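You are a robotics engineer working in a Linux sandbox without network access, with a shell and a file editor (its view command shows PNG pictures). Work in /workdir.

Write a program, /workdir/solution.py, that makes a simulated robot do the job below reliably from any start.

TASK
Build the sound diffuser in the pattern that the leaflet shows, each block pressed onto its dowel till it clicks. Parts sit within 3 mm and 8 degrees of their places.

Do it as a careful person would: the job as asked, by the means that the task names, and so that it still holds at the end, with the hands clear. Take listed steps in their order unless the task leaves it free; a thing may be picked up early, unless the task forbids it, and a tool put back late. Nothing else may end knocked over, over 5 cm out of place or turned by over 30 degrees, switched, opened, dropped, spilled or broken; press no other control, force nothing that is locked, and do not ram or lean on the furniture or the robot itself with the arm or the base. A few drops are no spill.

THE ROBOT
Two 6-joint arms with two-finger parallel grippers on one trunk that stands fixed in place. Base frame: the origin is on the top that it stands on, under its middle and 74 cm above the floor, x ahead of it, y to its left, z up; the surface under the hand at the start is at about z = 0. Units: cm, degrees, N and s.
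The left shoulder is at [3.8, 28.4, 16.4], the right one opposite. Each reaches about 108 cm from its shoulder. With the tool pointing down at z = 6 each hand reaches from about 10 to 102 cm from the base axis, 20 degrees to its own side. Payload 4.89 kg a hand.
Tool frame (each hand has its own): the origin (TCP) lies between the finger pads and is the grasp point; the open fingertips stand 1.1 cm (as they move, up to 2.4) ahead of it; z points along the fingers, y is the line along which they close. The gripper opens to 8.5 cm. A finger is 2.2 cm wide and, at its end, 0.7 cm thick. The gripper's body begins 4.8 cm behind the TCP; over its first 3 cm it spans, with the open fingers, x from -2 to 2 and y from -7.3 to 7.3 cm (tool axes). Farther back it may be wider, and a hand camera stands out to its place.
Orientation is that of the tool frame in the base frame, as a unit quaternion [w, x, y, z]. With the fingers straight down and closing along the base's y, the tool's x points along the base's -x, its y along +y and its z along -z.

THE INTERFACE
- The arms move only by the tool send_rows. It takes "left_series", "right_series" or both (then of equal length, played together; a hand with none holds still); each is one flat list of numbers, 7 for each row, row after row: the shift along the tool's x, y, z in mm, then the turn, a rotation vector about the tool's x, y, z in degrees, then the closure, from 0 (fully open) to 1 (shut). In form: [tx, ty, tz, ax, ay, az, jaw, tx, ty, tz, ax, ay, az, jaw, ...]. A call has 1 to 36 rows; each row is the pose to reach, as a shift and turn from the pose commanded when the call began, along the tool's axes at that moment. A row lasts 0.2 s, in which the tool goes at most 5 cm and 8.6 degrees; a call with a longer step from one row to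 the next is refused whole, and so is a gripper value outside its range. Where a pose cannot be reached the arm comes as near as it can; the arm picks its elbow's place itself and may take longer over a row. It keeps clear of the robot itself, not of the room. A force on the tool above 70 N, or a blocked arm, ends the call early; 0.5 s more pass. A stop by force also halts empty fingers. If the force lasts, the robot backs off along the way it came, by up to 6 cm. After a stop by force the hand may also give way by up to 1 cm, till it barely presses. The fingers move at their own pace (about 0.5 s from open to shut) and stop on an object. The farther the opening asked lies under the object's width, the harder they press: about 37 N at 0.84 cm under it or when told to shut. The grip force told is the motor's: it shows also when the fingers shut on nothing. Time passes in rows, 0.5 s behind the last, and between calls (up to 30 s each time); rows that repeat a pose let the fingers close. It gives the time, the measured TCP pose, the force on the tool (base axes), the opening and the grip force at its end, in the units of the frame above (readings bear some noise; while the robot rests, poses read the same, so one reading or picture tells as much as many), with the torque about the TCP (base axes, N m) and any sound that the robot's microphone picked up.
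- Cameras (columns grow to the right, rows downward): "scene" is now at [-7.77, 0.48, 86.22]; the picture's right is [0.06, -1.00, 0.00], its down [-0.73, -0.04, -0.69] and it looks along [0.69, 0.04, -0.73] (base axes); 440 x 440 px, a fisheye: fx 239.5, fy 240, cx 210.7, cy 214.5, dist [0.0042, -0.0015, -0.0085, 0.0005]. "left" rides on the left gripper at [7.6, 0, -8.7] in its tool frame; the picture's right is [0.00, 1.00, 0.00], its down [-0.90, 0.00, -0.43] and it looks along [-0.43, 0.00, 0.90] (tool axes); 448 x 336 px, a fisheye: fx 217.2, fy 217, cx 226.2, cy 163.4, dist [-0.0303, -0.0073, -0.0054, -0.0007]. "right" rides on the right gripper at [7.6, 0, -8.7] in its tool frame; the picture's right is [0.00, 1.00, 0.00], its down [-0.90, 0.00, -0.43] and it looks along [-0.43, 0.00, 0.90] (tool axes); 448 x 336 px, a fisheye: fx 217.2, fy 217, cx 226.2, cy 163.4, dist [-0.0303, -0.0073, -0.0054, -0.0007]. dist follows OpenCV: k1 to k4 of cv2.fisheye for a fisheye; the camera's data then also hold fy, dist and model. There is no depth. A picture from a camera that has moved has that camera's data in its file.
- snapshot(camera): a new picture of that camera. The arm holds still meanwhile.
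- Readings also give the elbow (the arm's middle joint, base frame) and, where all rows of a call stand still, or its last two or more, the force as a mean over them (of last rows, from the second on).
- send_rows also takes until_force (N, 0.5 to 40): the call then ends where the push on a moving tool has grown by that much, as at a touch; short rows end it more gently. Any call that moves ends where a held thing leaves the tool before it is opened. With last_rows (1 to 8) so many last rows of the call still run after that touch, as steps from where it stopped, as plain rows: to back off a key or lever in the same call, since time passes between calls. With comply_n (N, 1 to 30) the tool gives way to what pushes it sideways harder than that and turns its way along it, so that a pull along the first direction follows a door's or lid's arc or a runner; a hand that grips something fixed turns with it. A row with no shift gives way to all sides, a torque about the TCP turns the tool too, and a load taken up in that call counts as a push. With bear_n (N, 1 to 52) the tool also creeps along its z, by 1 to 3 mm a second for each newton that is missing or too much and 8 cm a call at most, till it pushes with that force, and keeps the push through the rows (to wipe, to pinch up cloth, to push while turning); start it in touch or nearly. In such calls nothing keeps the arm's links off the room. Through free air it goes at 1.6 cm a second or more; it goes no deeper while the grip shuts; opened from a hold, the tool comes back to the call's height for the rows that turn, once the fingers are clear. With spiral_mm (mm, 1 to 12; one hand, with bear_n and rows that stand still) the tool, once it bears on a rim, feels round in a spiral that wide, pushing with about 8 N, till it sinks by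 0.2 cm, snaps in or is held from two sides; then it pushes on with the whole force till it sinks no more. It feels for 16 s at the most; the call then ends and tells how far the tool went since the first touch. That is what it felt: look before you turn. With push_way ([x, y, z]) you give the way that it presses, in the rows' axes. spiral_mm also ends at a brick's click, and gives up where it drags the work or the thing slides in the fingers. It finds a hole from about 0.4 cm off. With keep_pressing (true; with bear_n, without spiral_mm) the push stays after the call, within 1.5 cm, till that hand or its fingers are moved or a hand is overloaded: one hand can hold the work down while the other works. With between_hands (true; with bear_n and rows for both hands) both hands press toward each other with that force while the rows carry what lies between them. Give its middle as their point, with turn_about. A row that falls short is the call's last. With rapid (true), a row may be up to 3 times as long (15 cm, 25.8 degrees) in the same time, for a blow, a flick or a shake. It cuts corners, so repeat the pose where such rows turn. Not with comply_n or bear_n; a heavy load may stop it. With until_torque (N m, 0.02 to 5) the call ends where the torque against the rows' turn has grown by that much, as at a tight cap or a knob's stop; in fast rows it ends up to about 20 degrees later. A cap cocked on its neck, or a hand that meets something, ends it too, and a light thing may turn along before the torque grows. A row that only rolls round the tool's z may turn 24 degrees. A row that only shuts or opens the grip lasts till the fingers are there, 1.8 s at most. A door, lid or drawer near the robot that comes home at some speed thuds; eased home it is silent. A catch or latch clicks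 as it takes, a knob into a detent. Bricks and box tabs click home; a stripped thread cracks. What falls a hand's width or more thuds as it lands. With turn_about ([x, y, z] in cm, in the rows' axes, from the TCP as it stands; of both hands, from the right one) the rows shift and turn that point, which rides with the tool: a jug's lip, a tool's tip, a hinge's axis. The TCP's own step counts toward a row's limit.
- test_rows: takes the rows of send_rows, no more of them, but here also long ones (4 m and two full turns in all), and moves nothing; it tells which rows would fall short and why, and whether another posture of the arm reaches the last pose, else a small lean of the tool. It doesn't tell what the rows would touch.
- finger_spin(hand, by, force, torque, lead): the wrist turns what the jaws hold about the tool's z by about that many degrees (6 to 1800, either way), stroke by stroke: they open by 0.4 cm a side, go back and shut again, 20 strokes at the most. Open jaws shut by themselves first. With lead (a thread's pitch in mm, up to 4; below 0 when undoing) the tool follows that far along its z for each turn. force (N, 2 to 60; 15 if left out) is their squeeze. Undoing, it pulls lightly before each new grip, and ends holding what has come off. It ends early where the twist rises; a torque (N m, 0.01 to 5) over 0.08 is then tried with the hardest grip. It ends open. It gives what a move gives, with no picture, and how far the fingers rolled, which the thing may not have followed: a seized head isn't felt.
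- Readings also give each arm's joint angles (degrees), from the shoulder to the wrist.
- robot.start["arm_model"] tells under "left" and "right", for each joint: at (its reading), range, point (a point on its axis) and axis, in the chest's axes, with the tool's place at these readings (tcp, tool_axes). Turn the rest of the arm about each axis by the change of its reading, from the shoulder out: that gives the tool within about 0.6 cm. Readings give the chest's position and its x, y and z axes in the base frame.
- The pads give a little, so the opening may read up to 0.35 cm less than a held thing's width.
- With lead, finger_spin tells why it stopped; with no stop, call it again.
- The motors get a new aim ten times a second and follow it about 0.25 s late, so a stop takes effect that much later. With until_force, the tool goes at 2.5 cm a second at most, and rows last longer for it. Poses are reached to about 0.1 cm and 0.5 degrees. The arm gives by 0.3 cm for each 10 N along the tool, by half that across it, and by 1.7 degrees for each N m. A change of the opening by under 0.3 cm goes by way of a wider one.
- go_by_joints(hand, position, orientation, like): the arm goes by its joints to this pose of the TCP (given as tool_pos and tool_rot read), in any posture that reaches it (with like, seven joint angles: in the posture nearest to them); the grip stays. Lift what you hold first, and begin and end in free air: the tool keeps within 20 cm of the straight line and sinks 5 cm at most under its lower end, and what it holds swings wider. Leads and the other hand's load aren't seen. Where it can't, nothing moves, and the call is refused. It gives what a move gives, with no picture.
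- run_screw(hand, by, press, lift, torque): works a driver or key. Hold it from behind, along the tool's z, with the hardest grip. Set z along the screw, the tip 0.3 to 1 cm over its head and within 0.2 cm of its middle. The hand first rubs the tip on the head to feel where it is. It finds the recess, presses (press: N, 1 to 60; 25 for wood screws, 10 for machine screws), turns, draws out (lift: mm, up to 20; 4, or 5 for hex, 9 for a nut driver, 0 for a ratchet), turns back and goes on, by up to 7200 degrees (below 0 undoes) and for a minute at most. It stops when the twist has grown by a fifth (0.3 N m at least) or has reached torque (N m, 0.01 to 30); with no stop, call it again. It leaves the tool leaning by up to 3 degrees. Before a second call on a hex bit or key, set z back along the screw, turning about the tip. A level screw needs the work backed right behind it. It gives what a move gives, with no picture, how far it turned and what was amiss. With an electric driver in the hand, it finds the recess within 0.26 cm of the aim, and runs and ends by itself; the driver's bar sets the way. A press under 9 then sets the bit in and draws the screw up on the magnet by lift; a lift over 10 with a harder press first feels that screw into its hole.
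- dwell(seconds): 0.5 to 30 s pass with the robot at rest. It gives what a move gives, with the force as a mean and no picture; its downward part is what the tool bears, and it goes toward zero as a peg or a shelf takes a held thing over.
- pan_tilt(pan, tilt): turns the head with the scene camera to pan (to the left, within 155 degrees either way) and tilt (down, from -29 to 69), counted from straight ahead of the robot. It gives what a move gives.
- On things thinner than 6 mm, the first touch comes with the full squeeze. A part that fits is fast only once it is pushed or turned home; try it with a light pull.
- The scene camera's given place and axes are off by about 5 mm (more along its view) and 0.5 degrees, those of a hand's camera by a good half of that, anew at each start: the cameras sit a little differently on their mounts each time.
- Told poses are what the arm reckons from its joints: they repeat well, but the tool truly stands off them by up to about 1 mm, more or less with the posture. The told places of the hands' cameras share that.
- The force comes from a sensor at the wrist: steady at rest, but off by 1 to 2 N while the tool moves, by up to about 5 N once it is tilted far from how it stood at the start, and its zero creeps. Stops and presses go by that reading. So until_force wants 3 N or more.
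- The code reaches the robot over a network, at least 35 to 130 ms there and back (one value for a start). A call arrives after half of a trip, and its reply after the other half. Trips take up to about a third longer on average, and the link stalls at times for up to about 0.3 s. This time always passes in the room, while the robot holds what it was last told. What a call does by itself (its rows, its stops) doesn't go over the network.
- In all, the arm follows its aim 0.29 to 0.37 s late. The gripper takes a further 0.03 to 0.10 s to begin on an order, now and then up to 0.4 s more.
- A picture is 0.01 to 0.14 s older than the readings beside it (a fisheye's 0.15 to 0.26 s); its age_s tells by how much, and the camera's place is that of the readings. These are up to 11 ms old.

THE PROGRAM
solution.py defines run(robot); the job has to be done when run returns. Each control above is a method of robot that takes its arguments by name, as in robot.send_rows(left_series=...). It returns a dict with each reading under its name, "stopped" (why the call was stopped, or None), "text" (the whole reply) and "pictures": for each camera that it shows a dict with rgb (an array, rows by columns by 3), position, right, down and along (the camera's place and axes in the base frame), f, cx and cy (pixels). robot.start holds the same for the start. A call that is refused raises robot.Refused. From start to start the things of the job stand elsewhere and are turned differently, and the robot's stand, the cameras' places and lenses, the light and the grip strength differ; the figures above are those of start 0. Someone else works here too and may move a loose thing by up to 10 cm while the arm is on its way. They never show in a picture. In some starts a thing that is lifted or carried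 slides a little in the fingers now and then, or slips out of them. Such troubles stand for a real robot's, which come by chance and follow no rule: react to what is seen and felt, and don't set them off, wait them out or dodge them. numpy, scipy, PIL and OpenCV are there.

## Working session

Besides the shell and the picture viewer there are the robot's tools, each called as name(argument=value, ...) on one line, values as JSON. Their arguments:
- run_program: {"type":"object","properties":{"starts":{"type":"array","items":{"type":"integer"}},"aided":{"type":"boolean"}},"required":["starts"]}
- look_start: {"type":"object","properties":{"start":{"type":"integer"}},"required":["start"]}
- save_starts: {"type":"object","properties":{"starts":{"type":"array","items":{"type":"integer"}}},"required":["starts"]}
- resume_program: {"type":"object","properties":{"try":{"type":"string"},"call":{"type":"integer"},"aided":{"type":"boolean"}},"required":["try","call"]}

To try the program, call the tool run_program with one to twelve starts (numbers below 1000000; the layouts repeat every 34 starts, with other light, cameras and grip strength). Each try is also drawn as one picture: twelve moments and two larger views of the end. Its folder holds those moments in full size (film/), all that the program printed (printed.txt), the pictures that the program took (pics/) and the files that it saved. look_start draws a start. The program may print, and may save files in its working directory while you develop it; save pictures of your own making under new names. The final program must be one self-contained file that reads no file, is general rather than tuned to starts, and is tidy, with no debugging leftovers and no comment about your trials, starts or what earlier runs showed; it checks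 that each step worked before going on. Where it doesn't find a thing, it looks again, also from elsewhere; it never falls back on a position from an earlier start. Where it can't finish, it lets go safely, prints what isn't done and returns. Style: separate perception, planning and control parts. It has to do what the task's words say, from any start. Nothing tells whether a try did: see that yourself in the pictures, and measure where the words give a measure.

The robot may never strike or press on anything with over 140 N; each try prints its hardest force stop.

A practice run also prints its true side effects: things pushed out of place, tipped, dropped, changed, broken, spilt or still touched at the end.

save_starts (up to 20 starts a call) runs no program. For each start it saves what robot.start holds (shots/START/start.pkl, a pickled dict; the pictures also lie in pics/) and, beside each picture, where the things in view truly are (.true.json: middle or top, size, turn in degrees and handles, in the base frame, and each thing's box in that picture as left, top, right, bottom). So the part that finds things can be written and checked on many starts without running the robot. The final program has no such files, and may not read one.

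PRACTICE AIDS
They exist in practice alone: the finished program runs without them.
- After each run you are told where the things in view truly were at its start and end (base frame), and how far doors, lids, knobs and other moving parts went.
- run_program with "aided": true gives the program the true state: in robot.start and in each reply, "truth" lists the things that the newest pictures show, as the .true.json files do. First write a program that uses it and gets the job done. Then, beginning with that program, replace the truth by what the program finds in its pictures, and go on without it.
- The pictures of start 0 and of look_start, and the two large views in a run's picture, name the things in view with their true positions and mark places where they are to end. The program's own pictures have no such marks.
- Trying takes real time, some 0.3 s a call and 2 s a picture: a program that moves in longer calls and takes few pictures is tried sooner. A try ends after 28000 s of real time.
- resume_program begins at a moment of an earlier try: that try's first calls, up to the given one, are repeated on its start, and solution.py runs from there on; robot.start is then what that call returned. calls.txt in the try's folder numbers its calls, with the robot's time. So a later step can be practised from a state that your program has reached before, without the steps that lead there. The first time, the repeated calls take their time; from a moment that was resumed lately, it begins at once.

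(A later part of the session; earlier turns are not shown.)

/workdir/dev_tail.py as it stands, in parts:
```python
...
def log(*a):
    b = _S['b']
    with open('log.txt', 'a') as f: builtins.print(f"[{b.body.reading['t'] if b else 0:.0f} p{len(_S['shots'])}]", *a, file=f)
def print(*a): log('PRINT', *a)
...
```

run_program(starts=[154,155,156,157,158,159,161,162,163,164,165,166])

```text
start 154: the program ran to its end; ended at 755 s after 373 calls; force stops 0; side effects: none; picture: runs/035_start154/film.png
truly, at the start (base frame, cm): diffuser frame middle [31.1, 5.3, 1.6], turned 87.0 degrees; diffuser block middle [30.6, 40.0, 2.6], turned -170.0 degrees; diffuser block middle [50.7, -14.9, 2.6], turned -174.0 degrees; diffuser block middle [19.7, 27.5, 1.5], turned 54.0 degrees; diffuser block middle [42.5, -29.3, 3.9], turned 98.0 degrees; diffuser block middle [42.3, 24.7, 5.1], turned 39.0 degrees; diffuser block middle [45.7, -2.9, 4.0], turned 112.0 degrees; diffuser block middle [46.4, 55.6, 2.3], turned -33.0 degrees; diffuser block middle [20.9, -23.0, 3.4], turned 9.0 degrees; diffuser block middle [49.1, 14.3, 2.8], turned -173.0 degrees; diffuser block middle [15.2, -31.3, 2.3], turned 170.0 degrees; diffuser block middle [23.0, 45.3, 6.4], turned 143.0 degrees; diffuser block middle [57.1, -22.8, 5.3], turned 0.0 degrees; diffuser leaflet middle [65.8, 7.6, 13.3], turned -89.0 degrees; block board middle [38.5, -23.5, 0.6], turned -90.0 degrees; block board middle [38.2, 36.9, 0.6], turned -89.0 degrees
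truly, at the end (base frame, cm): diffuser frame middle [31.0, 5.3, 1.6], turned 88.0 degrees; diffuser block middle [32.5, 2.9, 3.5], turned 88.0 degrees; diffuser block middle [37.0, -2.0, 3.5], turned 179.0 degrees; diffuser block middle [28.0, 7.8, 3.5], turned -2.0 degrees; diffuser block middle [27.7, -1.6, 4.8], turned 88.0 degrees; diffuser block middle [37.2, 2.7, 6.0], turned -2.0 degrees; diffuser block middle [28.2, 12.5, 6.0], turned -2.0 degrees; diffuser block middle [32.7, 7.6, 6.0], turned -2.0 degrees; diffuser block middle [32.9, 12.3, 4.8], turned 88.0 degrees; diffuser block middle [37.4, 7.4, 4.8], turned 178.0 degrees; diffuser block middle [37.6, 12.1, 7.3], turned 88.0 degrees; diffuser block middle [27.8, 3.1, 7.3], turned -2.0 degrees; diffuser block middle [32.4, -1.8, 7.3], turned -92.0 degrees
truly, parts that move: film viewer take-up reel turns from 0 (shut) to 360 (open) degrees: 0 at the start, 0 to 0 on the way, 0 at the end

start 155: the program ran to its end; ended at 670 s after 337 calls; force stops 0; side effects: none; picture: runs/035_start155/film.png
truly, at the start (base frame, cm): diffuser frame middle [28.9, -4.2, 1.6], turned 25.0 degrees; diffuser block middle [19.3, 14.5, 1.5], turned -158.0 degrees; diffuser block middle [23.0, -24.0, 2.6], turned -118.0 degrees; diffuser block middle [56.5, 31.9, 2.1], turned -56.0 degrees; diffuser block middle [32.5, -42.0, 3.9], turned 91.0 degrees; diffuser block middle [39.3, 14.0, 5.1], turned -143.0 degrees; diffuser block middle [28.1, -33.0, 5.1], turned -53.0 degrees; diffuser block middle [49.0, 19.4, 5.1], turned 36.0 degrees; diffuser block middle [39.6, -51.1, 3.3], turned -76.0 degrees; diffuser block middle [37.8, 41.4, 3.9], turned -150.0 degrees; diffuser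 block middle [45.5, -31.7, 6.4], turned -10.0 degrees; diffuser block middle [29.9, 48.0, 2.3], turned -12.0 degrees; diffuser block middle [43.4, -40.5, 6.4], turned 35.0 degrees; diffuser leaflet middle [66.8, -7.5, 13.3], turned -88.0 degrees; block board middle [38.5, 27.5, 0.6], turned -90.0 degrees; block board middle [37.0, -34.6, 0.6], turned -90.0 degrees
truly, at the end (base frame, cm): diffuser frame middle [28.7, -4.4, 1.6], turned 26.0 degrees; diffuser block middle [25.1, -13.1, 3.5], turned 115.0 degrees; diffuser block middle [27.3, -6.8, 3.5], turned -155.0 degrees; diffuser block middle [29.5, -0.6, 3.5], turned -64.0 degrees; diffuser block middle [21.0, -4.6, 4.8], turned -155.0 degrees; diffuser block middle [33.7, 1.5, 6.0], turned -64.0 degrees; diffuser block middle [31.5, -4.8, 6.0], turned -64.0 degrees; diffuser block middle [29.3, -11.1, 6.0], turned -64.0 degrees; diffuser block middle [35.8, -2.8, 4.8], turned 26.0 degrees; diffuser block middle [33.6, -9.0, 4.8], turned 115.0 degrees; diffuser block middle [25.3, -2.6, 7.3], turned 116.0 degrees; diffuser block middle [23.1, -8.9, 7.3], turned 116.0 degrees; diffuser block middle [37.8, -7.0, 7.3], turned 115.0 degrees
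truly, parts that move: film viewer take-up reel turns from 0 (shut) to 360 (open) degrees: 0 at the start, 0 to 0 on the way, 0 at the end

start 156: the program ran to its end; ended at 801 s after 409 calls; force stops 0; side effects: none; picture: runs/035_start156/film.png
truly, at the start (base frame, cm): diffuser frame middle [34.8, -15.9, 1.6], turned -85.0 degrees; diffuser block middle [25.8, 28.4, 2.6], turned -100.0 degrees; diffuser block middle [17.7, -8.4, 1.5], turned -161.0 degrees; diffuser block middle [40.1, 20.4, 2.6], turned -50.0 degrees; diffuser block middle [53.2, -50.3, 2.8], turned 127.0 degrees; diffuser block middle [25.2, 1.2, 4.6], turned 141.0 degrees; diffuser block middle [15.2, -31.1, 4.0], turned -84.0 degrees; diffuser block middle [36.5, 34.6, 4.5], turned -154.0 degrees; diffuser block middle [27.8, -59.9, 3.3], turned -174.0 degrees; diffuser block middle [36.4, 2.4, 3.6], turned -25.0 degrees; diffuser block middle [36.5, -38.6, 6.4], turned 74.0 degrees; diffuser block middle [9.8, 8.3, 2.3], turned 54.0 degrees; diffuser block middle [40.8, -64.5, 2.3], turned -164.0 degrees; diffuser leaflet middle [61.5, -7.5, 13.3], turned -91.0 degrees; block board middle [33.5, -43.5, 0.6], turned -90.0 degrees; block board middle [33.5, 17.5, 0.6], turned -90.0 degrees
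truly, at the end (base frame, cm): diffuser frame middle [34.7, -15.8, 1.6], turned -85.0 degrees; diffuser block middle [27.9, -9.4, 3.5], turned -175.0 degrees; diffuser block middle [33.0, -13.6, 3.5], turned -85.0 degrees; diffuser block middle [38.1, -17.9, 3.5], turned -85.0 degrees; diffuser block middle [33.8, -23.0, 4.8], turned 5.0 degrees; diffuser block middle [38.5, -22.6, 6.0], turned 95.0 degrees; diffuser block middle [33.4, -18.3, 6.0], turned -85.0 degrees; diffuser block middle [28.3, -14.0, 6.0], turned -175.0 degrees; diffuser block middle [28.7, -18.7, 4.8], turned -85.0 degrees; diffuser block middle [37.2, -8.5, 4.8], turned 5.0 degrees; diffuser block middle [29.1, -23.4, 7.3], turned 95.0 degrees; diffuser block middle [32.6, -9.0, 7.3], turned -85.0 degrees; diffuser block middle [37.7, -13.2, 7.3], turned -85.0 degrees
truly, parts that move: film viewer take-up reel turns from 0 (shut) to 360 (open) degrees: 0 at the start, 0 to 0 on the way, 0 at the end

start 157: the program ran to its end; ended at 920 s after 448 calls; force stops 0; side effects: none; picture: runs/035_start157/film.png
truly, at the start (base frame, cm): diffuser frame middle [35.9, 1.6, 1.6], turned -170.0 degrees; diffuser block middle [30.7, 45.8, 2.6], turned -51.0 degrees; diffuser block middle [28.2, -29.8, 2.6], turned 91.0 degrees; diffuser block middle [19.1, 15.5, 1.5], turned 91.0 degrees; diffuser block middle [38.5, -44.9, 3.4], turned 45.0 degrees; diffuser block middle [45.5, 21.8, 5.1], turned 160.0 degrees; diffuser block middle [41.7, -18.0, 5.1], turned -76.0 degrees; diffuser block middle [20.1, 41.2, 4.0], turned 160.0 degrees; diffuser block middle [56.2, -39.4, 3.4], turned 166.0 degrees; diffuser block middle [30.3, 14.4, 2.3], turned -176.0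 degrees; diffuser block middle [46.3, -26.6, 6.4], turned -56.0 degrees; diffuser block middle [48.4, 31.2, 6.4], turned 27.0 degrees; diffuser block middle [15.3, -29.1, 2.3], turned -173.0 degrees; diffuser leaflet middle [65.4, -1.8, 13.3], turned -90.0 degrees; block board middle [38.5, -28.5, 0.6], turned -90.0 degrees; block board middle [38.5, 32.5, 0.6], turned -90.0 degrees
truly, at the end (base frame, cm): diffuser frame middle [35.8, 1.6, 1.6], turned -170.0 degrees; diffuser block middle [34.0, -1.9, 3.5], turned -170.0 degrees; diffuser block middle [41.6, 9.0, 3.5], turned 100.0 degrees; diffuser block middle [37.8, 3.6, 3.5], turned 10.0 degrees; diffuser block middle [28.5, 2.0, 4.8], turned -170.0 degrees; diffuser block middle [29.4, -2.7, 6.0], turned -170.0 degrees; diffuser block middle [37.0, 8.2, 6.0], turned 10.0 degrees; diffuser block middle [33.2, 2.8, 6.0], turned 10.0 degrees; diffuser block middle [32.4, 7.4, 4.8], turned -170.0 degrees; diffuser block middle [43.2, -0.2, 4.8], turned -170.0 degrees; diffuser block middle [42.4, 4.4, 7.3], turned -80.0 degrees; diffuser block middle [27.7, 6.6, 7.3], turned 10.0 degrees; diffuser block middle [38.6, -1.0, 7.3], turned -80.0 degrees
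truly, parts that move: film viewer take-up reel turns from 0 (shut) to 360 (open) degrees: 0 at the start, 0 to 0 on the way, 0 at the end

start 158: the program ran to its end; ended at 757 s after 365 calls; force stops 0; side effects: none; picture: runs/035_start158/film.png
truly, at the start (base frame, cm): diffuser frame middle [26.6, -2.5, 1.6], turned -1.0 degrees; diffuser block middle [28.4, 12.9, 2.6], turned 62.0 degrees; diffuser block middle [23.9, -32.3, 2.6], turned -149.0 degrees; diffuser block middle [22.8, 23.5, 2.6], turned -14.0 degrees; diffuser block middle [24.2, -47.9, 3.9], turned 73.0 degrees; diffuser block middle [37.0, 24.4, 5.1], turned 107.0 degrees; diffuser block middle [45.4, -20.9, 4.0], turned -82.0 degrees; diffuser block middle [36.4, 13.7, 5.1], turned 42.0 degrees; diffuser block middle [38.1, -39.9, 3.9], turned 17.0 degrees; diffuser block middle [56.7, 31.6, 2.3], turned 69.0 degrees; diffuser block middle [47.2, -37.7, 6.4], turned 0.0 degrees; diffuser block middle [50.2, -10.9, 5.3], turned -58.0 degrees; diffuser block middle [40.9, -60.4, 2.3], turned 154.0 degrees; diffuser leaflet middle [66.1, -2.4, 13.3], turned -89.0 degrees; block board middle [37.1, -37.2, 0.6], turned -93.0 degrees; block board middle [36.4, 25.6, 0.6], turned -88.0 degrees
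truly, at the end (base frame, cm): diffuser frame middle [26.5, -2.6, 1.6], turned -1.0 degrees; diffuser block middle [24.1, -4.1, 3.5], turned -1.0 degrees; diffuser block middle [19.4, -8.8, 3.5], turned 179.0 degrees; diffuser block middle [28.9, 0.5, 3.5], turned -1.0 degrees; diffuser block middle [33.5, -4.3, 4.8], turned 89.0 degrees; diffuser block middle [28.8, -4.2, 6.0], turned 89.0 degrees; diffuser block middle [33.6, 0.4, 6.0], turned -1.0 degrees; diffuser block middle [24.1, -8.8, 6.0], turned 0.0 degrees; diffuser block middle [19.5, 0.6, 4.8], turned 179.0 degrees; diffuser block middle [28.8, -8.9, 4.8], turned 89.0 degrees; diffuser block middle [33.5, -9.0, 7.3], turned -1.0 degrees; diffuser block middle [24.2, 0.6, 7.3], turned -1.0 degrees; diffuser block middle [19.4, -4.1, 7.3], turned 89.0 degrees
truly, parts that move: film viewer take-up reel turns from 0 (shut) to 360 (open) degrees: 0 at the start, 0 to 0 on the way, 0 at the end

start 159: the program ran to its end; ended at 651 s after 329 calls; force stops 0; side effects: none; picture: runs/035_start159/film.png
truly, at the start (base frame, cm): diffuser frame middle [37.0, -13.0, 1.6], turned -90.0 degrees; diffuser block middle [23.6, 20.5, 2.6], turned -119.0 degrees; diffuser block middle [50.7, -12.9, 1.5], turned -88.0 degrees; diffuser block middle [33.1, 32.4, 2.4], turned 27.0 degrees; diffuser block middle [38.8, -57.9, 3.9], turned -165.0 degrees; diffuser block middle [39.3, 17.3, 5.1], turned -123.0 degrees; diffuser block middle [22.9, -13.8, 4.0], turned 178.0 degrees; diffuser block middle [47.5, 9.4, 5.1], turned -163.0 degrees; diffuser block middle [34.5, -45.7, 3.9], turned -38.0 degrees; diffuser block middle [41.1, 30.9, 3.9], turned 102.0 degrees; diffuser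 block middle [26.3, -50.2, 6.4], turned 118.0 degrees; diffuser block middle [63.9, 21.7, 2.3], turned -103.0 degrees; diffuser block middle [25.3, -37.5, 6.4], turned 165.0 degrees; diffuser leaflet middle [66.9, -9.1, 13.3], turned -91.0 degrees; block board middle [38.5, 17.5, 0.6], turned -90.0 degrees; block board middle [35.6, -44.7, 0.6], turned -93.0 degrees
truly, at the end (base frame, cm): diffuser frame middle [36.9, -13.0, 1.6], turned -90.0 degrees; diffuser block middle [30.6, -6.0, 3.5], turned -90.0 degrees; diffuser block middle [40.0, -15.4, 3.5], turned -90.0 degrees; diffuser block middle [35.3, -10.7, 3.5], turned -90.0 degrees; diffuser block middle [30.6, -15.4, 4.8], turned 0.0 degrees; diffuser block middle [30.6, -10.7, 6.0], turned -90.0 degrees; diffuser block middle [40.0, -20.1, 6.0], turned -180.0 degrees; diffuser block middle [35.3, -15.4, 6.0], turned -180.0 degrees; diffuser block middle [35.3, -20.1, 4.8], turned -180.0 degrees; diffuser block middle [40.0, -6.0, 4.8], turned 90.0 degrees; diffuser block middle [35.3, -6.0, 7.3], turned -180.0 degrees; diffuser block middle [40.0, -10.7, 7.3], turned -90.0 degrees; diffuser block middle [30.6, -20.1, 7.3], turned -90.0 degrees
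truly, parts that move: film viewer take-up reel turns from 0 (shut) to 360 (open) degrees: 0 at the start, 0 to 0 on the way, 0 at the end

start 161: the program ran to its end; ended at 1005 s after 489 calls; force stops 0; side effects: none; picture: runs/035_start161/film.png
truly, at the start (base frame, cm): diffuser frame middle [34.2, 1.6, 1.6], turned 169.0 degrees; diffuser block middle [55.3, 28.4, 2.2], turned -57.0 degrees; diffuser block middle [19.3, -36.0, 1.5], turned 2.0 degrees; diffuser block middle [26.2, 18.3, 2.6], turned 34.0 degrees; diffuser block middle [57.0, -44.2, 3.3], turned -145.0 degrees; diffuser block middle [41.2, 26.7, 5.1], turned -115.0 degrees; diffuser block middle [50.5, -13.1, 2.3], turned -117.0 degrees; diffuser block middle [56.3, 41.1, 4.5], turned 46.0 degrees; diffuser block middle [43.4, -27.6, 3.9], turned -44.0 degrees; diffuser block middle [19.4, 29.5, 3.3], turned -130.0 degrees; diffuser block middle [20.1, -17.5, 5.3], turned -139.0 degrees; diffuser block middle [46.2, 52.4, 2.3], turned -25.0 degrees; diffuser block middle [14.1, -26.5, 2.3], turned -33.0 degrees; diffuser leaflet middle [66.5, -12.3, 13.3], turned -87.0 degrees; block board middle [37.7, 30.0, 0.6], turned -89.0 degrees; block board middle [38.5, -33.5, 0.6], turned -90.0 degrees
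truly, at the end (base frame, cm): diffuser frame middle [34.2, 1.6, 1.6], turned 169.0 degrees; diffuser block middle [42.3, 6.5, 3.5], turned -101.0 degrees; diffuser block middle [31.3, -1.0, 3.5], turned 169.0 degrees; diffuser block middle [36.8, 2.7, 3.5], turned -11.0 degrees; diffuser block middle [33.0, 8.2, 4.8], turned -11.0 degrees; diffuser block middle [37.7, 7.3, 6.1], turned 172.0 degrees; diffuser block middle [32.2, 3.6, 6.0], turned 80.0 degrees; diffuser block middle [26.7, -0.1, 6.0], turned -101.0 degrees; diffuser block middle [40.5, -2.8, 4.8], turned -11.0 degrees; diffuser block middle [27.5, 4.5, 4.8], turned -101.0 degrees; diffuser block middle [41.4, 1.9, 7.3], turned 169.0 degrees; diffuser block middle [35.9, -1.9, 7.3], turned -101.0 degrees; diffuser block middle [28.4, 9.1, 7.3], turned 169.0 degrees
truly, parts that move: film viewer take-up reel turns from 0 (shut) to 360 (open) degrees: 0 at the start, 0 to 0 on the way, 0 at the end

start 162: the program ran to its end; ended at 730 s after 378 calls; force stops 0; side effects: none; picture: runs/035_start162/film.png
truly, at the start (base frame, cm): diffuser frame middle [34.8, 3.0, 1.6], turned 87.0 degrees; diffuser block middle [25.0, 50.2, 2.6], turned -138.0 degrees; diffuser block middle [26.0, -37.3, 2.6], turned -97.0 degrees; diffuser block middle [49.4, 16.7, 1.5], turned 109.0 degrees; diffuser block middle [37.7, -36.4, 3.9], turned -45.0 degrees; diffuser block middle [37.0, 51.1, 5.1], turned 90.0 degrees; diffuser block middle [35.5, -14.5, 5.1], turned 178.0 degrees; diffuser block middle [41.1, 56.3, 2.3], turned 130.0 degrees; diffuser block middle [17.8, -31.2, 2.3], turned -70.0 degrees; diffuser block middle [19.6, 37.0, 2.8], turned -60.0 degrees;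 diffuser block middle [19.0, -1.2, 5.3], turned 16.0 degrees; diffuser block middle [27.8, 19.6, 5.3], turned -88.0 degrees; diffuser block middle [37.3, -26.4, 6.4], turned -159.0 degrees; diffuser leaflet middle [66.4, 4.7, 13.3], turned -86.0 degrees; block board middle [38.5, -23.5, 0.6], turned -90.0 degrees; block board middle [38.5, 37.5, 0.6], turned -90.0 degrees
truly, at the end (base frame, cm): diffuser frame middle [34.7, 2.9, 1.6], turned 87.0 degrees; diffuser block middle [31.7, 5.4, 3.5], turned -3.0 degrees; diffuser block middle [36.1, 0.5, 3.5], turned -93.0 degrees; diffuser block middle [40.6, -4.5, 3.5], turned 177.0 degrees; diffuser block middle [36.6, 9.8, 4.8], turned -3.0 degrees; diffuser block middle [31.9, 10.1, 6.0], turned -93.0 degrees; diffuser block middle [40.8, 0.2, 6.0], turned 177.0 degrees; diffuser block middle [36.4, 5.1, 6.0], turned 177.0 degrees; diffuser block middle [31.2, -4.0, 4.8], turned 177.0 degrees; diffuser block middle [41.0, 4.9, 4.8], turned -93.0 degrees; diffuser block middle [31.4, 0.7, 7.3], turned -3.0 degrees; diffuser block middle [35.9, -4.2, 7.3], turned -3.0 degrees; diffuser block middle [41.3, 9.6, 7.3], turned -93.0 degrees
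truly, parts that move: film viewer take-up reel turns from 0 (shut) to 360 (open) degrees: 0 at the start, 0 to 0 on the way, 0 at the end

start 163: the program ran to its end; ended at 848 s after 409 calls; force stops 0; side effects: none; picture: runs/035_start163/film.png
truly, at the start (base frame, cm): diffuser frame middle [28.4, -3.6, 1.6], turned 72.0 degrees; diffuser block middle [28.2, 42.9, 2.2], turned 175.0 degrees; diffuser block middle [45.9, -3.1, 1.5], turned -149.0 degrees; diffuser block middle [30.3, 17.3, 2.6], turned -175.0 degrees; diffuser block middle [55.7, -51.6, 2.3], turned -155.0 degrees; diffuser block middle [40.2, 38.0, 5.1], turned 152.0 degrees; diffuser block middle [34.2, -45.7, 5.1], turned -3.0 degrees; diffuser block middle [48.3, 20.3, 5.1], turned 129.0 degrees; diffuser block middle [50.1, -16.1, 2.8], turned -96.0 degrees; diffuser block middle [52.5, 36.5, 3.9], turned 174.0 degrees; diffuser block middle [43.2, -25.8, 6.4], turned 29.0 degrees; diffuser block middle [13.8, 30.6, 2.3], turned -68.0 degrees; diffuser block middle [23.6, -42.3, 6.4], turned 85.0 degrees; diffuser leaflet middle [66.8, -9.8, 13.3], turned -90.0 degrees; block board middle [38.5, 27.5, 0.6], turned -90.0 degrees; block board middle [38.5, -33.5, 0.6], turned -90.0 degrees
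truly, at the end (base frame, cm): diffuser frame middle [28.3, -3.6, 1.6], turned 72.0 degrees; diffuser block middle [29.1, -6.4, 3.5], turned 72.0 degrees; diffuser block middle [26.1, -0.4, 3.5], turned -107.0 degrees; diffuser block middle [32.2, -12.3, 3.5], turned 162.0 degrees; diffuser block middle [35.0, -3.3, 4.8], turned -108.0 degrees; diffuser block middle [27.5, 4.0, 6.0], turned 72.0 degrees; diffuser block middle [33.6, -7.8, 6.0], turned -18.0 degrees; diffuser block middle [30.6, -1.9, 6.0], turned 162.0 degrees; diffuser block middle [32.0, 2.6, 4.8], turned -18.0 degrees; diffuser block middle [23.2, -9.4, 4.8], turned 162.0 degrees; diffuser block middle [36.5, 1.2, 7.3], turned 72.0 degrees; diffuser block middle [27.7, -10.8, 7.3], turned 162.0 degrees; diffuser block middle [24.6, -4.9, 7.3], turned -108.0 degrees
truly, parts that move: film viewer take-up reel turns from 0 (shut) to 360 (open) degrees: 0 at the start, 0 to 0 on the way, 0 at the end; gear table second top drawer slides from 0 (shut) to 400 (open) mm: 0 at the start, 0 to 0 on the way, 0 at the end

start 164: the program ran to its end; ended at 918 s after 463 calls; force stops 0; side effects: none; picture: runs/035_start164/film.png
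truly, at the start (base frame, cm): diffuser frame middle [17.1, -0.2, 1.6], turned 0.0 degrees; diffuser block middle [43.5, 16.3, 2.1], turned -42.0 degrees; diffuser block middle [48.0, -5.7, 1.5], turned -88.0 degrees; diffuser block middle [39.8, 0.3, 1.5], turned -170.0 degrees; diffuser block middle [38.2, -9.3, 2.8], turned -102.0 degrees; diffuser block middle [59.1, 38.1, 2.3], turned 54.0 degrees; diffuser block middle [53.5, -40.3, 5.1], turned -115.0 degrees; diffuser block middle [19.2, 27.2, 4.4], turned 140.0 degrees; diffuser block middle [40.4, -20.1, 3.9], turned 105.0 degrees; diffuser block middle [25.5, 45.4, 3.9], turned -94.0 degrees; diffuser block middle [22.4, -28.9, 6.4], turned -56.0 degrees; diffuser block middle [46.5, 31.9, 6.4], turned 29.0 degrees; diffuser block middle [38.4, -37.0, 6.4], turned -162.0 degrees; diffuser leaflet middle [66.0, -6.9, 13.3], turned -87.0 degrees; block board middle [37.7, -28.5, 0.6], turned -87.0 degrees; block board middle [38.5, 32.5, 0.6], turned -90.0 degrees
truly, at the end (base frame, cm): diffuser frame middle [17.1, -0.3, 1.6], turned 0.0 degrees; diffuser block middle [14.7, -1.8, 3.5], turned -90.0 degrees; diffuser block middle [19.5, 2.8, 3.5], turned 0.0 degrees; diffuser block middle [10.0, -6.5, 3.5], turned 180.0 degrees; diffuser block middle [24.1, -1.9, 4.8], turned 179.0 degrees; diffuser block middle [14.7, -6.5, 6.0], turned -91.0 degrees; diffuser block middle [19.4, -1.9, 6.0], turned -90.0 degrees; diffuser block middle [24.2, 2.8, 6.0], turned 180.0 degrees; diffuser block middle [19.4, -6.6, 4.8], turned 90.0 degrees; diffuser block middle [10.1, 2.9, 4.8], turned -91.0 degrees; diffuser block middle [24.1, -6.6, 7.3], turned -1.0 degrees; diffuser block middle [14.8, 2.9, 7.3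], turned -91.0 degrees; diffuser block middle [10.0, -1.8, 7.3], turned 89.0 degrees
truly, parts that move: film viewer take-up reel turns from 0 (shut) to 360 (open) degrees: 0 at the start, 0 to 0 on the way, 0 at the end

start 165: the program ran to its end; ended at 668 s after 348 calls; force stops 0; side effects: none; picture: runs/035_start165/film.png
truly, at the start (base frame, cm): diffuser frame middle [27.0, -3.0, 1.6], turned -90.0 degrees; diffuser block middle [16.8, 17.7, 2.6], turned -105.0 degrees; diffuser block middle [9.0, 2.4, 1.5], turned -158.0 degrees; diffuser block middle [26.6, 11.3, 2.1], turned 84.0 degrees; diffuser block middle [8.7, -21.4, 2.8], turned -34.0 degrees; diffuser block middle [18.0, 27.2, 5.1], turned 10.0 degrees; diffuser block middle [18.1, -37.0, 5.1], turned 180.0 degrees; diffuser block middle [33.7, 40.1, 5.1], turned -100.0 degrees; diffuser block middle [29.5, -36.7, 3.9], turned -45.0 degrees; diffuser block middle [21.0, 42.8, 3.6], turned 131.0 degrees; diffuser block middle [38.9, -13.8, 2.3], turned -18.0 degrees; diffuser block middle [42.0, 21.8, 6.4], turned -91.0 degrees; diffuser block middle [29.8, -45.1, 6.4], turned -132.0 degrees; diffuser leaflet middle [56.7, 8.8, 13.3], turned -89.0 degrees; block board middle [28.5, 27.5, 0.6], turned -90.0 degrees
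truly, at the end (base frame, cm): diffuser frame middle [26.9, -3.5, 1.6], turned -90.0 degrees; diffuser block middle [30.0, -5.9, 3.5], turned -180.0 degrees; diffuser block middle [20.7, 3.5, 3.5], turned 180.0 degrees; diffuser block middle [25.4, -1.2, 3.5], turned 90.0 degrees; diffuser block middle [20.6, -5.9, 4.8], turned 0.0 degrees; diffuser block middle [30.0, -10.6, 6.0], turned 0.0 degrees; diffuser block middle [25.3, -5.9, 6.0], turned -180.0 degrees; diffuser block middle [20.7, -1.2, 6.0], turned -90.0 degrees; diffuser block middle [25.3, -10.6, 4.8], turned 0.0 degrees; diffuser block middle [30.1, 3.5, 4.8], turned 180.0 degrees; diffuser block middle [20.6, -10.6, 7.3], turned 90.0 degrees; diffuser block middle [30.1, -1.2, 7.3], turned -90.0 degrees; diffuser block middle [25.4, 3.5, 7.3], turned -90.0 degrees
truly, parts that move: film viewer take-up reel turns from 0 (shut) to 360 (open) degrees: 0 at the start, 0 to 0 on the way, 0 at the end

start 166: the program ran to its end; ended at 898 s after 454 calls; force stops 0; side effects: none; picture: runs/035_start166/film.png
truly, at the start (base frame, cm): diffuser frame middle [29.5, 5.8, 1.6], turned 89.0 degrees; diffuser block middle [19.7, 25.2, 1.5], turned -164.0 degrees; diffuser block middle [29.0, -26.9, 2.6], turned 164.0 degrees; diffuser block middle [39.2, 24.0, 2.6], turned 120.0 degrees; diffuser block middle [50.9, -7.7, 3.5], turned -38.0 degrees; diffuser block middle [46.0, 15.5, 4.0], turned -22.0 degrees; diffuser block middle [39.9, -27.6, 5.1], turned 43.0 degrees; diffuser block middle [36.3, 33.9, 5.1], turned -69.0 degrees; diffuser block middle [30.4, -39.9, 3.3], turned 103.0 degrees; diffuser block middle [26.7, 37.2, 3.9], turned -177.0 degrees;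 diffuser block middle [15.2, -16.5, 2.3], turned 97.0 degrees; diffuser block middle [46.0, 60.0, 2.3], turned 152.0 degrees; diffuser block middle [62.8, -22.4, 2.3], turned 26.0 degrees; diffuser leaflet middle [67.4, 15.2, 13.3], turned -92.0 degrees; block board middle [38.5, -23.5, 0.6], turned -90.0 degrees; block board middle [38.5, 37.5, 0.6], turned -90.0 degrees
truly, at the end (base frame, cm): diffuser frame middle [29.3, 5.8, 1.6], turned 89.0 degrees; diffuser block middle [35.4, -1.3, 3.5], turned 88.0 degrees; diffuser block middle [26.2, 8.2, 3.5], turned -91.0 degrees; diffuser block middle [30.8, 3.5, 3.5], turned 89.0 degrees; diffuser block middle [31.0, 12.9, 4.8], turned -1.0 degrees; diffuser block middle [30.9, 8.2, 6.0], turned -1.0 degrees; diffuser block middle [26.3, 12.9, 6.0], turned 179.0 degrees; diffuser block middle [35.5, 3.4, 6.0], turned 179.0 degrees; diffuser block middle [26.0, -1.2, 4.8], turned 89.0 degrees; diffuser block middle [35.6, 8.1, 4.8], turned 179.0 degrees; diffuser block middle [30.7, -1.2, 7.3], turned -1.0 degrees; diffuser block middle [35.7, 12.8, 7.3], turned 179.0 degrees; diffuser block middle [26.1, 3.5, 7.3], turned 89.0 degrees
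truly, parts that move: film viewer take-up reel turns from 0 (shut) to 360 (open) degrees: 0 at the start, 0 to 0 on the way, 0 at the end
```

```bash
cd /workdir; ./sm 035 130 6 | grep -v SHORT; grep -n -B12 "PLACED.*blue" runs/035_start161/log.txt | cut -c1-200 | grep -v "pick\|hole\|set_down\|tracked"
```

```text
== 035_start154
[755 p81] END placed 12 calls 294 real 644 cpu 29
== 035_start155
[545 p65] LOSE black[29.87 48.02 2.25] t90 s0.93
[545 p65] the black block isn't where it was
[670 p78] END placed 12 calls 261 real 575 cpu 27
== 035_start156
[156 p34] LOSE cream[17.7 -8.48 1.5] t0 s0.89
[156 p34] the cream block wasn't grasped
[801 p93] END placed 12 calls 318 real 676 cpu 38
== 035_start157
[339 p47] LOSE orange[30.28 14.43 2.25] t90 s0.94
[339 p47] the orange block wasn't grasped
[560 p68] The blue block has slipped out of the left hand.
[920 p102] END placed 12 calls 348 real 815 cpu 40
== 035_start158
[154 p32] the right arm can't make way
[756 p80] END placed 12 calls 287 real 638 cpu 34
== 035_start159
[651 p73] END placed 12 calls 258 real 589 cpu 28
== 035_start161
[247 p42] The cream block has slipped out of the right hand.
[588 p72] The blue block has slipped out of the right hand.
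[632 p77] LOSE blue[52.72 -4.62 2.25] t90 s0.94
[632 p77] the blue block wasn't grasped
[782 p90] the block didn't click home
[1005 p108] END placed 12 calls 383 real 849 cpu 41
== 035_start162
[132 p31] LOSE cream[49.44 16.63 1.5] t0 s0.83
[132 p31] the cream block wasn't grasped
[730 p84] END placed 12 calls 296 real 632 cpu 33
== 035_start163
[167 p33] The cream block has slipped out of the left hand.
[848 p92] END placed 12 calls 319 real 715 cpu 33
== 035_start164
[278 p43] The orange block has slipped out of the left hand.
[443 p57] The blue block has slipped out of the right hand.
[661 p79] The black block has slipped out of the right hand.
[704 p84] The black block has slipped out of the left hand.
[918 p105] END placed 12 calls 360 real 810 cpu 37
== 035_start165
[668 p76] END placed 12 calls 274 real 584 cpu 30
== 035_start166
[530 p62] The black block has slipped out of the right hand.
[898 p100] END placed 12 calls 356 real 809 cpu 37
122-[475 p64]   send r 12 p [27.48, 4.48, 7.24] F [-0.2, 0.9, 1.3] w 4.49  17 (right hand): F by a snap
123-[475 p64]   ERR r orange [-0.06 -0.    0.05] spirals 0 pitch 1
124-[480 p64] PLACED (1, 3) orange 6
129-[504 p66]   held blue 0.96 97 [ 0.02 -0.08  0.01] [-0.18 -0.36  0.37]
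130-[508 p67]   held blue 0.96 99 [-0.01  0.05  0.05] [ 0.05  0.5  -0.15]
131-[508 p67]   frame (array([-0.07,  0.18]), -0.04) 0.99
132-[518 p67]   send l 12 p [37.72, 7.32, 9.4] F [0.7, -0.3, 0.2] w 4.49  16 (left hand): F by as snap
133-[518 p67]   ERR l blue [-0.02  0.03 -0.02] spirals 0 pitch 0
134:[524 p67] PLACED (2, 1) blue 7
139-[538 p69]   held blue 0.99 99 [-0.02 -0.07  0.02] [0.26 0.18 0.17]
140-[545 p70]   held blue 0.89 94 [ 0.11  0.06 -0.41] [-0.2  -0.64 -0.19]
141-[545 p70]   frame (array([ 0.05, -0.  ]), 0.26) 0.96
142-[556 p70]   send l 12 p [26.63, -0.19, 9.82] F [0.8, -0.2, 0.7] w 4.49  16 (left hand): F by as snap
143-[556 p70]   ERR l blue [-0.05 -0.04  0.01] spirals 0 pitch 0
144:[562 p70] PLACED (0, 3) blue 8
--
180-[686 p84]   held blue 1.0 98 [-0.   -0.01 -0.01] [ 0.03  0.27 -0.13]
182-[691 p84]   send l 4 p [49.34, 20.0, 7.4] F [1.4, 1.7, 0.3] w 4.49  15 (left hand): F by as None
187-[711 p86]   held blue 0.97 95 [-0.05 -0.01 -0.13] [-0.03 -0.17 -0.05]
188-[714 p87]   held blue 0.93 95 [-0.02  0.01  0.06] [-0.05  0.26 -0.1 ]
189-[714 p87]   frame (array([ 0.02, -0.02]), -0.1) 0.97
190-[725 p87]   send l 12 p [32.13, 3.46, 10.77] F [0.6, 0.3, 0.4] w 4.49  14 (left hand): F by as snap
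191-[725 p87]   ERR l blue [-0.05  0.02 -0.41] spirals 0 pitch 0
192:[730 p87] PLACED (1, 2) blue 9
```

```bash
cd /workdir; ./tl 035_start161 730 1010 'hole|zzz' 230
```

```text
[730 p87] PLACED (1, 2) blue 9
[730 p87] pick (right, black[20.09 -17.52 5.25] t0 s0.99, 7.4, tilt, 0, pitch, 0) 0.3s
[739 p88] tracked black[20.13 -17.48 5.25] t0 s0.99 True 8
[739 p88] pick (right, black[20.13 -17.48 5.25] t0 s0.99, 7.4, tilt, 0, pitch, 0) 0.3s
[750 p89] held black 0.97 103 [0.23 0.01 -0.12] [0.23 -0.09 -0.18]
[754 p90] held black 0.94 106 [-0.13 0.02 -0.58] [-0.08 0.4 0.08]
[754 p90] frame (([0.01, -0.06]), 0.01) 0.92
[761 p90] send r 6 p [41.13, 1.91, 15.54] F [-0.4, 0.4, 0.6] w 4.49 26 (right hand): F by a None
[779 p90] send r spiral p [41.2, 2.26, 15.1] F [-1.1, -4.9, 7.5] w 4.49 pop
[782 p90] PRINT Trying again: the block didnt click home
[783 p91] held black 0.99 102 [-0.17 0. 0.31] [-0.25 5.63 0.12]
[783 p91] frame (([0. , -0.03]), 0.01) 0.94
[794 p91] send r 12 p [41.0, 1.92, 13.09] F [0.6, -1.0, -1.3] w 4.49 11 (right hand): F by a None
[797 p91] send r spiral p [41.13, 1.94, 12.22] F [0.1, 0.2, 0.3] w 4.49 5 (right hand): it sank and bears again, or is held from two sides; the commanded pose is now the measured one snap
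[797 p91] ERR r black [-0.2 0.03 0.1] spirals 1 pitch 6
[802 p91] PLACED (1, 0) black 10
[802 p91] pick (left, black[46.3 52.45 2.25] t90 s0.94, 7.4, tilt, 32, pitch, 58) 0.1s
[810 p92] look_at [43.77 47.18 2.25] 19 1 of 1
[810 p92] tracked black[46.33 52.46 2.25] t90 s0.94 True 6
[810 p92] pick (left, black[14.1 -26.63 2.25] t90 s0.87, 7.4, tilt, 45, pitch, 45) 0.2s
[820 p93] look_at [19.1 -29.66 2.25] 19 1 of 1
[820 p93] tracked black[14.15 -26.56 2.25] t90 s0.87 True 8
[820 p93] pick (left, black[46.33 52.46 2.25] t90 s0.94, 7.4, tilt, 15, pitch, 105) 0.3s
[830 p94] tracked black[46.32 52.45 2.25] t90 s0.94 True 7
[830 p94] pick (left, black[46.32 52.45 2.25] t90 s0.94, 7.4, tilt, 15, pitch, 105) 0.3s
[841 p95] held black 0.97 93 [-0.07 -0.07 -0.03] [-0.06 -0.02 0.14]
[841 p95] set_down (([43.16, 34.94, 4.47]), 15) 0.2s
[844 p96] held black 0.98 99 [0.09 -0. 0.11] [0.1 0.19 0.]
[844 p96] set_down (([40.57, 32.39, 4.55]), 15) 0.2s
[850 p96] send l 4 p [40.49, 32.35, 4.53] F [0.2, -0.4, 0.5] w 4.49 15 (left hand): F by as None
[855 p96] pick (left, black[43.43 33.96 3.35] t90 s0.94, 7.4, tilt, 45, pitch, 45) 0.2s
[859 p97] tracked black[43.35 33.92 3.35] t90 s0.94 True 1
[859 p97] pick (left, black[43.35 33.92 3.35] t90 s0.94, 7.4, tilt, 45, pitch, 45) 0.2s
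[870 p98] held black 1.0 68 [0.02 -0.02 -0.] [0.1 -0.01 0.05]
[870 p98] set_down (([45.53, 35.74, 10.18]), 45) 0.2s
[876 p99] held black 1.0 68 [0.02 -0.02 -0.01] [0.12 0.12 0.04]
[876 p99] set_down (([45.49, 35.73, 10.18]), 45) 0.1s
[881 p99] send l 4 p [45.48, 35.76, 10.3] F [-0.7, -0.2, 1.8] w 4.52 15 (left hand): F by as None
[886 p99] pick (left, black[45.96 36.51 6.35] t0 s0.94, 7.4, tilt, 0, pitch, 0) 0.3s
[889 p100] tracked black[45.95 36.57 6.35] t0 s0.94 True 1
[889 p100] pick (left, black[45.95 36.57 6.35] t0 s0.94, 7.4, tilt, 0, pitch, 0) 0.3s
[900 p101] held black 0.98 102 [-0.08 -0.02 -0.09] [0.09 0.01 -0.01]
[903 p102] held black 0.89 102 [0.01 -0.02 0.03] [-0.05 0.01 -0.03]
[903 p102] frame (([-0. , 0.09]), -0.12) 0.93
[917 p102] send l 12 p [35.94, -1.88, 11.98] F [0.7, -0.3, 0.9] w 4.49 17 (left hand): F by as snap
[917 p102] ERR l black [-0. 0.01 0.02] spirals 0 pitch 0
[922 p102] PLACED (0, 1) black 11
[922 p102] pick (right, black[14.15 -26.56 2.25] t90 s0.87, 7.4, tilt, 45, pitch, 45) 0.3s
[936 p103] tracked black[14.12 -26.44 2.25] t90 s0.87 True 9
[936 p103] pick (right, black[14.12 -26.44 2.25] t90 s0.87, 7.4, tilt, 45, pitch, 45) 0.1s
[946 p104] held black 0.99 72 [0.07 -0.08 0.04] [0.09 -0.09 0.22]
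[946 p104] set_down (([22.37, -14.4 , 9.84]), 45) 0.1s
[952 p105] held black 1.0 69 [0.23 -0.02 -0.17] [-0.06 -0.33 0.04]
[952 p105] set_down (([22.54, -14.52, 10.02]), 45) 0.2s
[957 p105] send r 4 p [22.53, -14.48, 10.02] F [-1.4, 1.7, 1.7] w 4.49 15 (right hand): F by a None
[962 p105] pick (right, black[20.99 -13.48 5.25] t0 s0.87, 7.4, tilt, 0, pitch, 0) 0.3s
[965 p106] tracked black[20.93 -13.47 5.25] t0 s0.87 True 1
[965 p106] pick (right, black[20.93 -13.47 5.25] t0 s0.87, 7.4, tilt, 0, pitch, 0) 0.3s
[976 p107] held black 0.99 91 [0.11 -0.13 -0.08] [-0.03 0.41 0.28]
[979 p108] held black 0.95 101 [-0.07 0.02 -0.01] [-0.07 0.23 -0.06]
[979 p108] frame (([-0.05, -0.14]), 0.12) 0.92
[991 p108] send r 12 p [28.61, 9.15, 12.81] F [-0.1, 0.6, -1.3] w 4.49 11 (right hand): F by a None
[993 p108] send r spiral p [28.42, 9.13, 11.9] F [0.7, 0.9, 0.7] w 4.49 5 (right hand): it sank and bears again, or is held from two sides; the commanded pose is now the measured one snap
[993 p108] ERR r black [-0.12 -0.02 0.13] spirals 1 pitch 1
[998 p108] PLACED (2, 3) black 12
[1005 p108] PRINT All twelve blocks have clicked home.
[1005 p108] END placed 12 calls 383 real 849 cpu 41
```

```bash
cd /workdir; grep -H " pop" runs/*/log.txt | cut -c1-200; grep -l "pop" runs/*/calls.txt runs/*/printed.txt 2>/dev/null; cat runs/*/log.txt | grep "  send" | awk '{print $NF}' | sort | uniq -c | sort -rn | head; python3 - <<'E'
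import glob,re
rows=[]
for f in sorted(glob.glob('runs/0[23]*/log.txt')):
    L=open(f).read().split('\n')
    for i,l in enumerate(L):
        if 'spiral' in l and 'send' in l and re.search(r'send . 6 p',L[i-1]):
            z0=float(re.search(r'p \[.*?, .*?, (.*?)\]',L[i-1])[1]); z1=float(re.search(r'p \[.*?, .*?, (.*?)\]',l)[1])
            nxt=[x for x in L[i+1:i+6] if 'PLACED' in x or 'PRINT' in x]
            print(f.split('/')[1],l[:10],z0,z1,re.search(r'F \[.*?\]',l)[0],l.split()[-1],nxt[0][10:60] if nxt else '')
print(sum(open(f).read().count('PLACED') for f in glob.glob('runs/0[23]*/log.txt')))
E
```

```text
runs/013_start10/log.txt:[626 p75]   send r spiral p [44.0, 10.37, 11.89] F [0.7, -0.7, -0.1] w 4.48  5 (right hand): it sank and bears again, or is held from two sides; the commanded pose is now the 
runs/014_start8/log.txt:[631 p68]   send l  p [42.75, 9.35, 12.01] F [0.1, -0.4, 0.0] w 5.64  pop
runs/014_start9/log.txt:[148 p33]   send l  p [31.31, 4.79, 5.25] F [-2.4, -0.2, 0.9] w 4.5  pop
runs/017_start22/log.txt:[552 p64]   send r  p [33.41, -9.12, 11.91] F [0.9, 1.4, 0.9] w 4.47  pop
runs/017_start24/log.txt:[195 p38]   send l  p [48.23, -1.86, 5.31] F [0.1, 0.1, 0.2] w 4.52  pop
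runs/017_start26/log.txt:[148 p33]   send r  p [36.64, 0.53, 5.22] F [-0.8, -0.5, 0.7] w 4.52  pop
runs/018_start2/log.txt:[852 p92]   send r  p [26.96, -8.43, 11.97] F [0.3, 0.8, -0.1] w 5.59  pop
runs/018_start32/log.txt:[559 p66]   send r  p [15.61, -11.38, 11.97] F [0.1, -0.4, 0.1] w 5.64  pop
runs/021_start38/log.txt:[386 p51]   send r  p [23.78, -12.6, 9.46] F [0.0, -0.5, 0.0] w 4.49  pop
runs/023_start65/log.txt:[404 p57]   send l  p [36.87, -0.13, 9.49] F [0.1, 0.1, -0.2] w 4.49  pop
runs/026_start330/log.txt:[312 p48]   send r  p [39.09, -3.94, 6.98] F [-1.0, 0.3, 0.2] w 5.61  pop
runs/029_start83/log.txt:[480 p58]   send r  p [31.57, -8.35, 9.41] F [-0.3, -0.5, -0.7] w 5.6  pop
runs/029_start87/log.txt:[538 p66]   send r  p [37.78, -7.07, 11.92] F [0.2, 1.0, 0.4] w 5.59  pop
runs/029_start94/log.txt:[503 p61]   send l  p [31.9, 10.31, 9.7] F [0.5, -0.3, 0.1] w 5.59  pop
runs/030_start105/log.txt:[279 p46]   send l  p [29.48, -8.61, 7.0] F [-0.4, -0.5, 0.5] w 5.61  pop
runs/030_start96/log.txt:[436 p55]   send r  p [14.88, -6.63, 9.44] F [-0.5, 0.3, 0.5] w 5.59  pop
runs/031_start108/log.txt:[700 p78]   send l  p [19.78, 0.79, 11.95] F [-0.8, -0.3, 0.6] w 5.61  pop
runs/031_start111/log.txt:[192 p36]   send r  p [40.45, -4.92, 5.2] F [-2.0, -0.1, 0.2] w 4.52  pop
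runs/031_start118/log.txt:[541 p67]   send r  p [40.45, -13.77, 9.48] F [0.9, 0.7, 1.6] w 5.6  pop
runs/032_start120/log.txt:[302 p47]   send r  p [33.13, 12.43, 6.96] F [-0.2, -0.2, 0.2] w 4.53  pop
runs/032_start123/log.txt:[475 p63]   send l  p [32.41, 7.78, 6.85] F [0.3, 0.4, -0.9] w 4.52  pop
runs/032_start125/log.txt:[512 p68]   send r  p [35.35, -15.4, 10.24] F [0.8, 0.1, 0.1] w 5.6  pop
runs/033_start143/log.txt:[182 p37]   send r  p [37.56, -0.44, 5.31] F [-0.5, 0.1, -1.0] w 4.53  pop
runs/034_start144/log.txt:[573 p66]   send l  p [42.69, 9.33, 12.01] F [-0.2, -0.1, 0.9] w 5.61  pop
runs/035_start157/log.txt:[492 p64]   send l  p [29.42, -2.68, 9.51] F [0.7, 0.1, -0.7] w 4.49  pop
runs/035_start158/log.txt:[322 p45]   send r  p [34.02, -4.2, 6.68] F [0.8, 0.2, 0.6] w 5.6  pop
runs/035_start161/log.txt:[779 p90]   send r spiral p [41.2, 2.26, 15.1] F [-1.1, -4.9, 7.5] w 4.49  pop
   1860 snap
   1544 None
     71 thud
     26 pop
023_start61 [902 p108] 14.83 11.87 F [0.1, 0.3, 0.7] snap  PLACED (1, 0) black 11
023_start66 [614 p68]  14.94 11.96 F [-0.2, 0.1, 0.9] snap PLACED (1, 0) black 12
035_start161 [779 p90]  15.54 15.1 F [-1.1, -4.9, 7.5] pop PRINT Trying again: the block didn't click home
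1394
```

```bash
cd /workdir; for r in 034_start144 035_start157 035_start158 033_start143 032_start125 032_start123 032_start120 031_start118 031_start111 030_start96; do echo == $r; grep -B3 -A3 " pop" runs/$r/log.txt | grep -v "pick\|frame\|held\|tracked\|hole" | cut -c1-170; done; ls runs/035_start157
```

```text
== 034_start144
[571 p66]   send l 12 p [42.69, 9.34, 12.02] F [0.3, 0.1, 1.1] w 4.53  17 (left hand): F by as snap
[571 p66]   ERR l black [-0.   -0.06  0.03] spirals 0 pitch 0
[573 p66]   send l  p [42.69, 9.33, 12.01] F [-0.2, -0.1, 0.9] w 5.61  pop
[576 p66] PLACED (2, 3) black 12
[579 p66] PRINT All twelve blocks have clicked home.
[579 p66] END placed 12 calls 228 real 498 cpu 25
== 035_start157
[490 p64]   send l 12 p [29.43, -2.68, 9.52] F [1.1, -0.1, 0.8] w 4.49  17 (left hand): F by as snap
[490 p64]   ERR l blue [-0.02  0.01  0.11] spirals 0 pitch 0
[492 p64]   send l  p [29.42, -2.68, 9.51] F [0.7, 0.1, -0.7] w 4.49  pop
[496 p64] PLACED (0, 3) blue 7
== 035_start158
[319 p45]   send r 12 p [33.92, -4.2, 6.7] F [0.3, -0.1, 1.2] w 4.48  17 (right hand): F by a snap
[319 p45]   ERR r orange [-0.05 -0.    0.25] spirals 0 pitch 15
[322 p45]   send r  p [34.02, -4.2, 6.68] F [0.8, 0.2, 0.6] w 5.6  pop
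[325 p45] PLACED (1, 3) orange 4
== 033_start143
[181 p37]   send r 12 p [37.57, -0.44, 5.32] F [-0.4, -0.3, 0.4] w 4.53  17 (right hand): F by a snap
[181 p37]   ERR r cream [-0.03  0.    0.06] spirals 0 pitch 15
[182 p37]   send r  p [37.56, -0.44, 5.31] F [-0.5, 0.1, -1.0] w 4.53  pop
[187 p37] PLACED (1, 1) cream 1
== 032_start125
[510 p68]   send r 12 p [35.35, -15.4, 10.24] F [0.1, -0.4, 1.5] w 4.49  16 (right hand): F by a snap
[510 p68]   ERR r blue [-0.04  0.    0.03] spirals 0 pitch 1
[512 p68]   send r  p [35.35, -15.4, 10.24] F [0.8, 0.1, 0.1] w 5.6  pop
[515 p68] PLACED (1, 2) blue 9
== 032_start123
[474 p63]   send l 12 p [32.42, 7.78, 6.86] F [0.2, -0.9, -1.0] w 4.52  17 (left hand): F by as snap
[474 p63]   ERR l orange [-0.03  0.05  0.01] spirals 0 pitch 1
[475 p63]   send l  p [32.41, 7.78, 6.85] F [0.3, 0.4, -0.9] w 4.52  pop
[480 p63] PLACED (2, 2) orange 6
== 032_start120
[301 p47]   send r 12 p [33.13, 12.44, 6.97] F [-0.7, 0.6, 1.1] w 4.53  17 (right hand): F by a snap
[301 p47]   ERR r orange [-0.06  0.01  0.09] spirals 0 pitch 0
[302 p47]   send r  p [33.13, 12.43, 6.96] F [-0.2, -0.2, 0.2] w 4.53  pop
[306 p47] PLACED (1, 3) orange 4
== 031_start118
[539 p67]   send r 12 p [40.45, -13.77, 9.48] F [1.5, 0.9, 1.4] w 4.48  16 (right hand): F by a snap
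[539 p67]   ERR r blue [-0.04 -0.05 -0.01] spirals 0 pitch 0
[541 p67]   send r  p [40.45, -13.77, 9.48] F [0.9, 0.7, 1.6] w 5.6  pop
[545 p67] PLACED (0, 3) blue 8
[552 p68] look_at [47.14 38.01  2.25] 19 1 of 1
== 031_start111
[191 p36]   send r 12 p [40.42, -4.91, 5.21] F [0.6, 0.0, 0.3] w 4.52  17 (right hand): F by a snap
[191 p36]   ERR r cream [ 0.01 -0.01  0.01] spirals 0 pitch 0
[192 p36]   send r  p [40.45, -4.92, 5.2] F [-2.0, -0.1, 0.2] w 4.52  pop
[196 p36] PLACED (0, 2) cream 2
== 030_start96
[434 p55]   send r 12 p [14.88, -6.63, 9.44] F [-0.3, 0.3, 1.4] w 4.53  17 (right hand): F by a snap
[434 p55]   ERR r blue [0.01 0.01 0.12] spirals 0 pitch 0
[436 p55]   send r  p [14.88, -6.63, 9.44] F [-0.5, 0.3, 0.5] w 5.59  pop
[439 p55] PLACED (2, 1) blue 8
[447 p56] look_at [55.42 40.61  2.25] 19 1 of 1
calls.txt
dev.pkl
film
film.png
log.txt
pics
printed.txt
solution.py
```

```bash
cd /workdir; grep -h "  send" runs/*/log.txt | grep -E "pop|snap|thud" | grep -oE "(snap|pop|thud|click|crack)[ ,;a-z]*$" | sort | uniq -c; grep -h "pop" runs/013_start10/log.txt | cut -c100-400; head -c 700 shots/0/pics/*scene*.true.json; echo; sed -n 1,12p runs/035_start157/calls.txt | cut -c1-200; grep -n -i "heard\|sound" runs/035_start157/calls.txt | head -5
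```

```text
     26 pop
      1 pop, snap
   1859 snap
     71 thud
k and bears again, or is held from two sides; the commanded pose is now the measured one pop, snap
{"time_s": 0.0, "things": [{"name": "diffuser frame", "centre": [22.1, 1.7, 1.6], "size": [21.2, 19.6, 3.2], "yaw": 27.0, "tilt": 0, "foot_top_z": [0.0, 3.2], "box": [183, 279, 251, 345]}, {"name": "diffuser block", "centre": [37.5, 46.4, 2.6], "size": [4.5, 4.5, 3.0], "yaw": -179.0, "tilt": 0, "foot_top_z": [1.1, 4.1], "box": [101, 259, 117, 272]}, {"name": "diffuser block", "centre": [15.8, -17.1, 2.0], "size": [4.5, 4.5, 3.0], "yaw": -178.0, "tilt": 16, "foot_top_z": [0.0, 4.1], "box": [256, 323, 272, 337]}, {"name": "diffuser block", "centre": [23.8, 31.3, 2.6], "size": [4.5, 4.5, 3.0], "yaw": -21.0, "tilt": 0, "foot_top_z": [1.1, 4.1], "box": [125, 291, 144, 309]}, {"name": "diffuser bl
1 1.8 s send_rows
2 3.6 s send_rows
3 6.0 s send_rows
4 6.1 s snapshot
5 7.9 s send_rows
6 8.0 s snapshot
7 10.0 s send_rows
8 12.2 s send_rows
9 12.2 s snapshot
10 14.1 s send_rows
11 14.2 s snapshot
12 16.2 s send_rows
```

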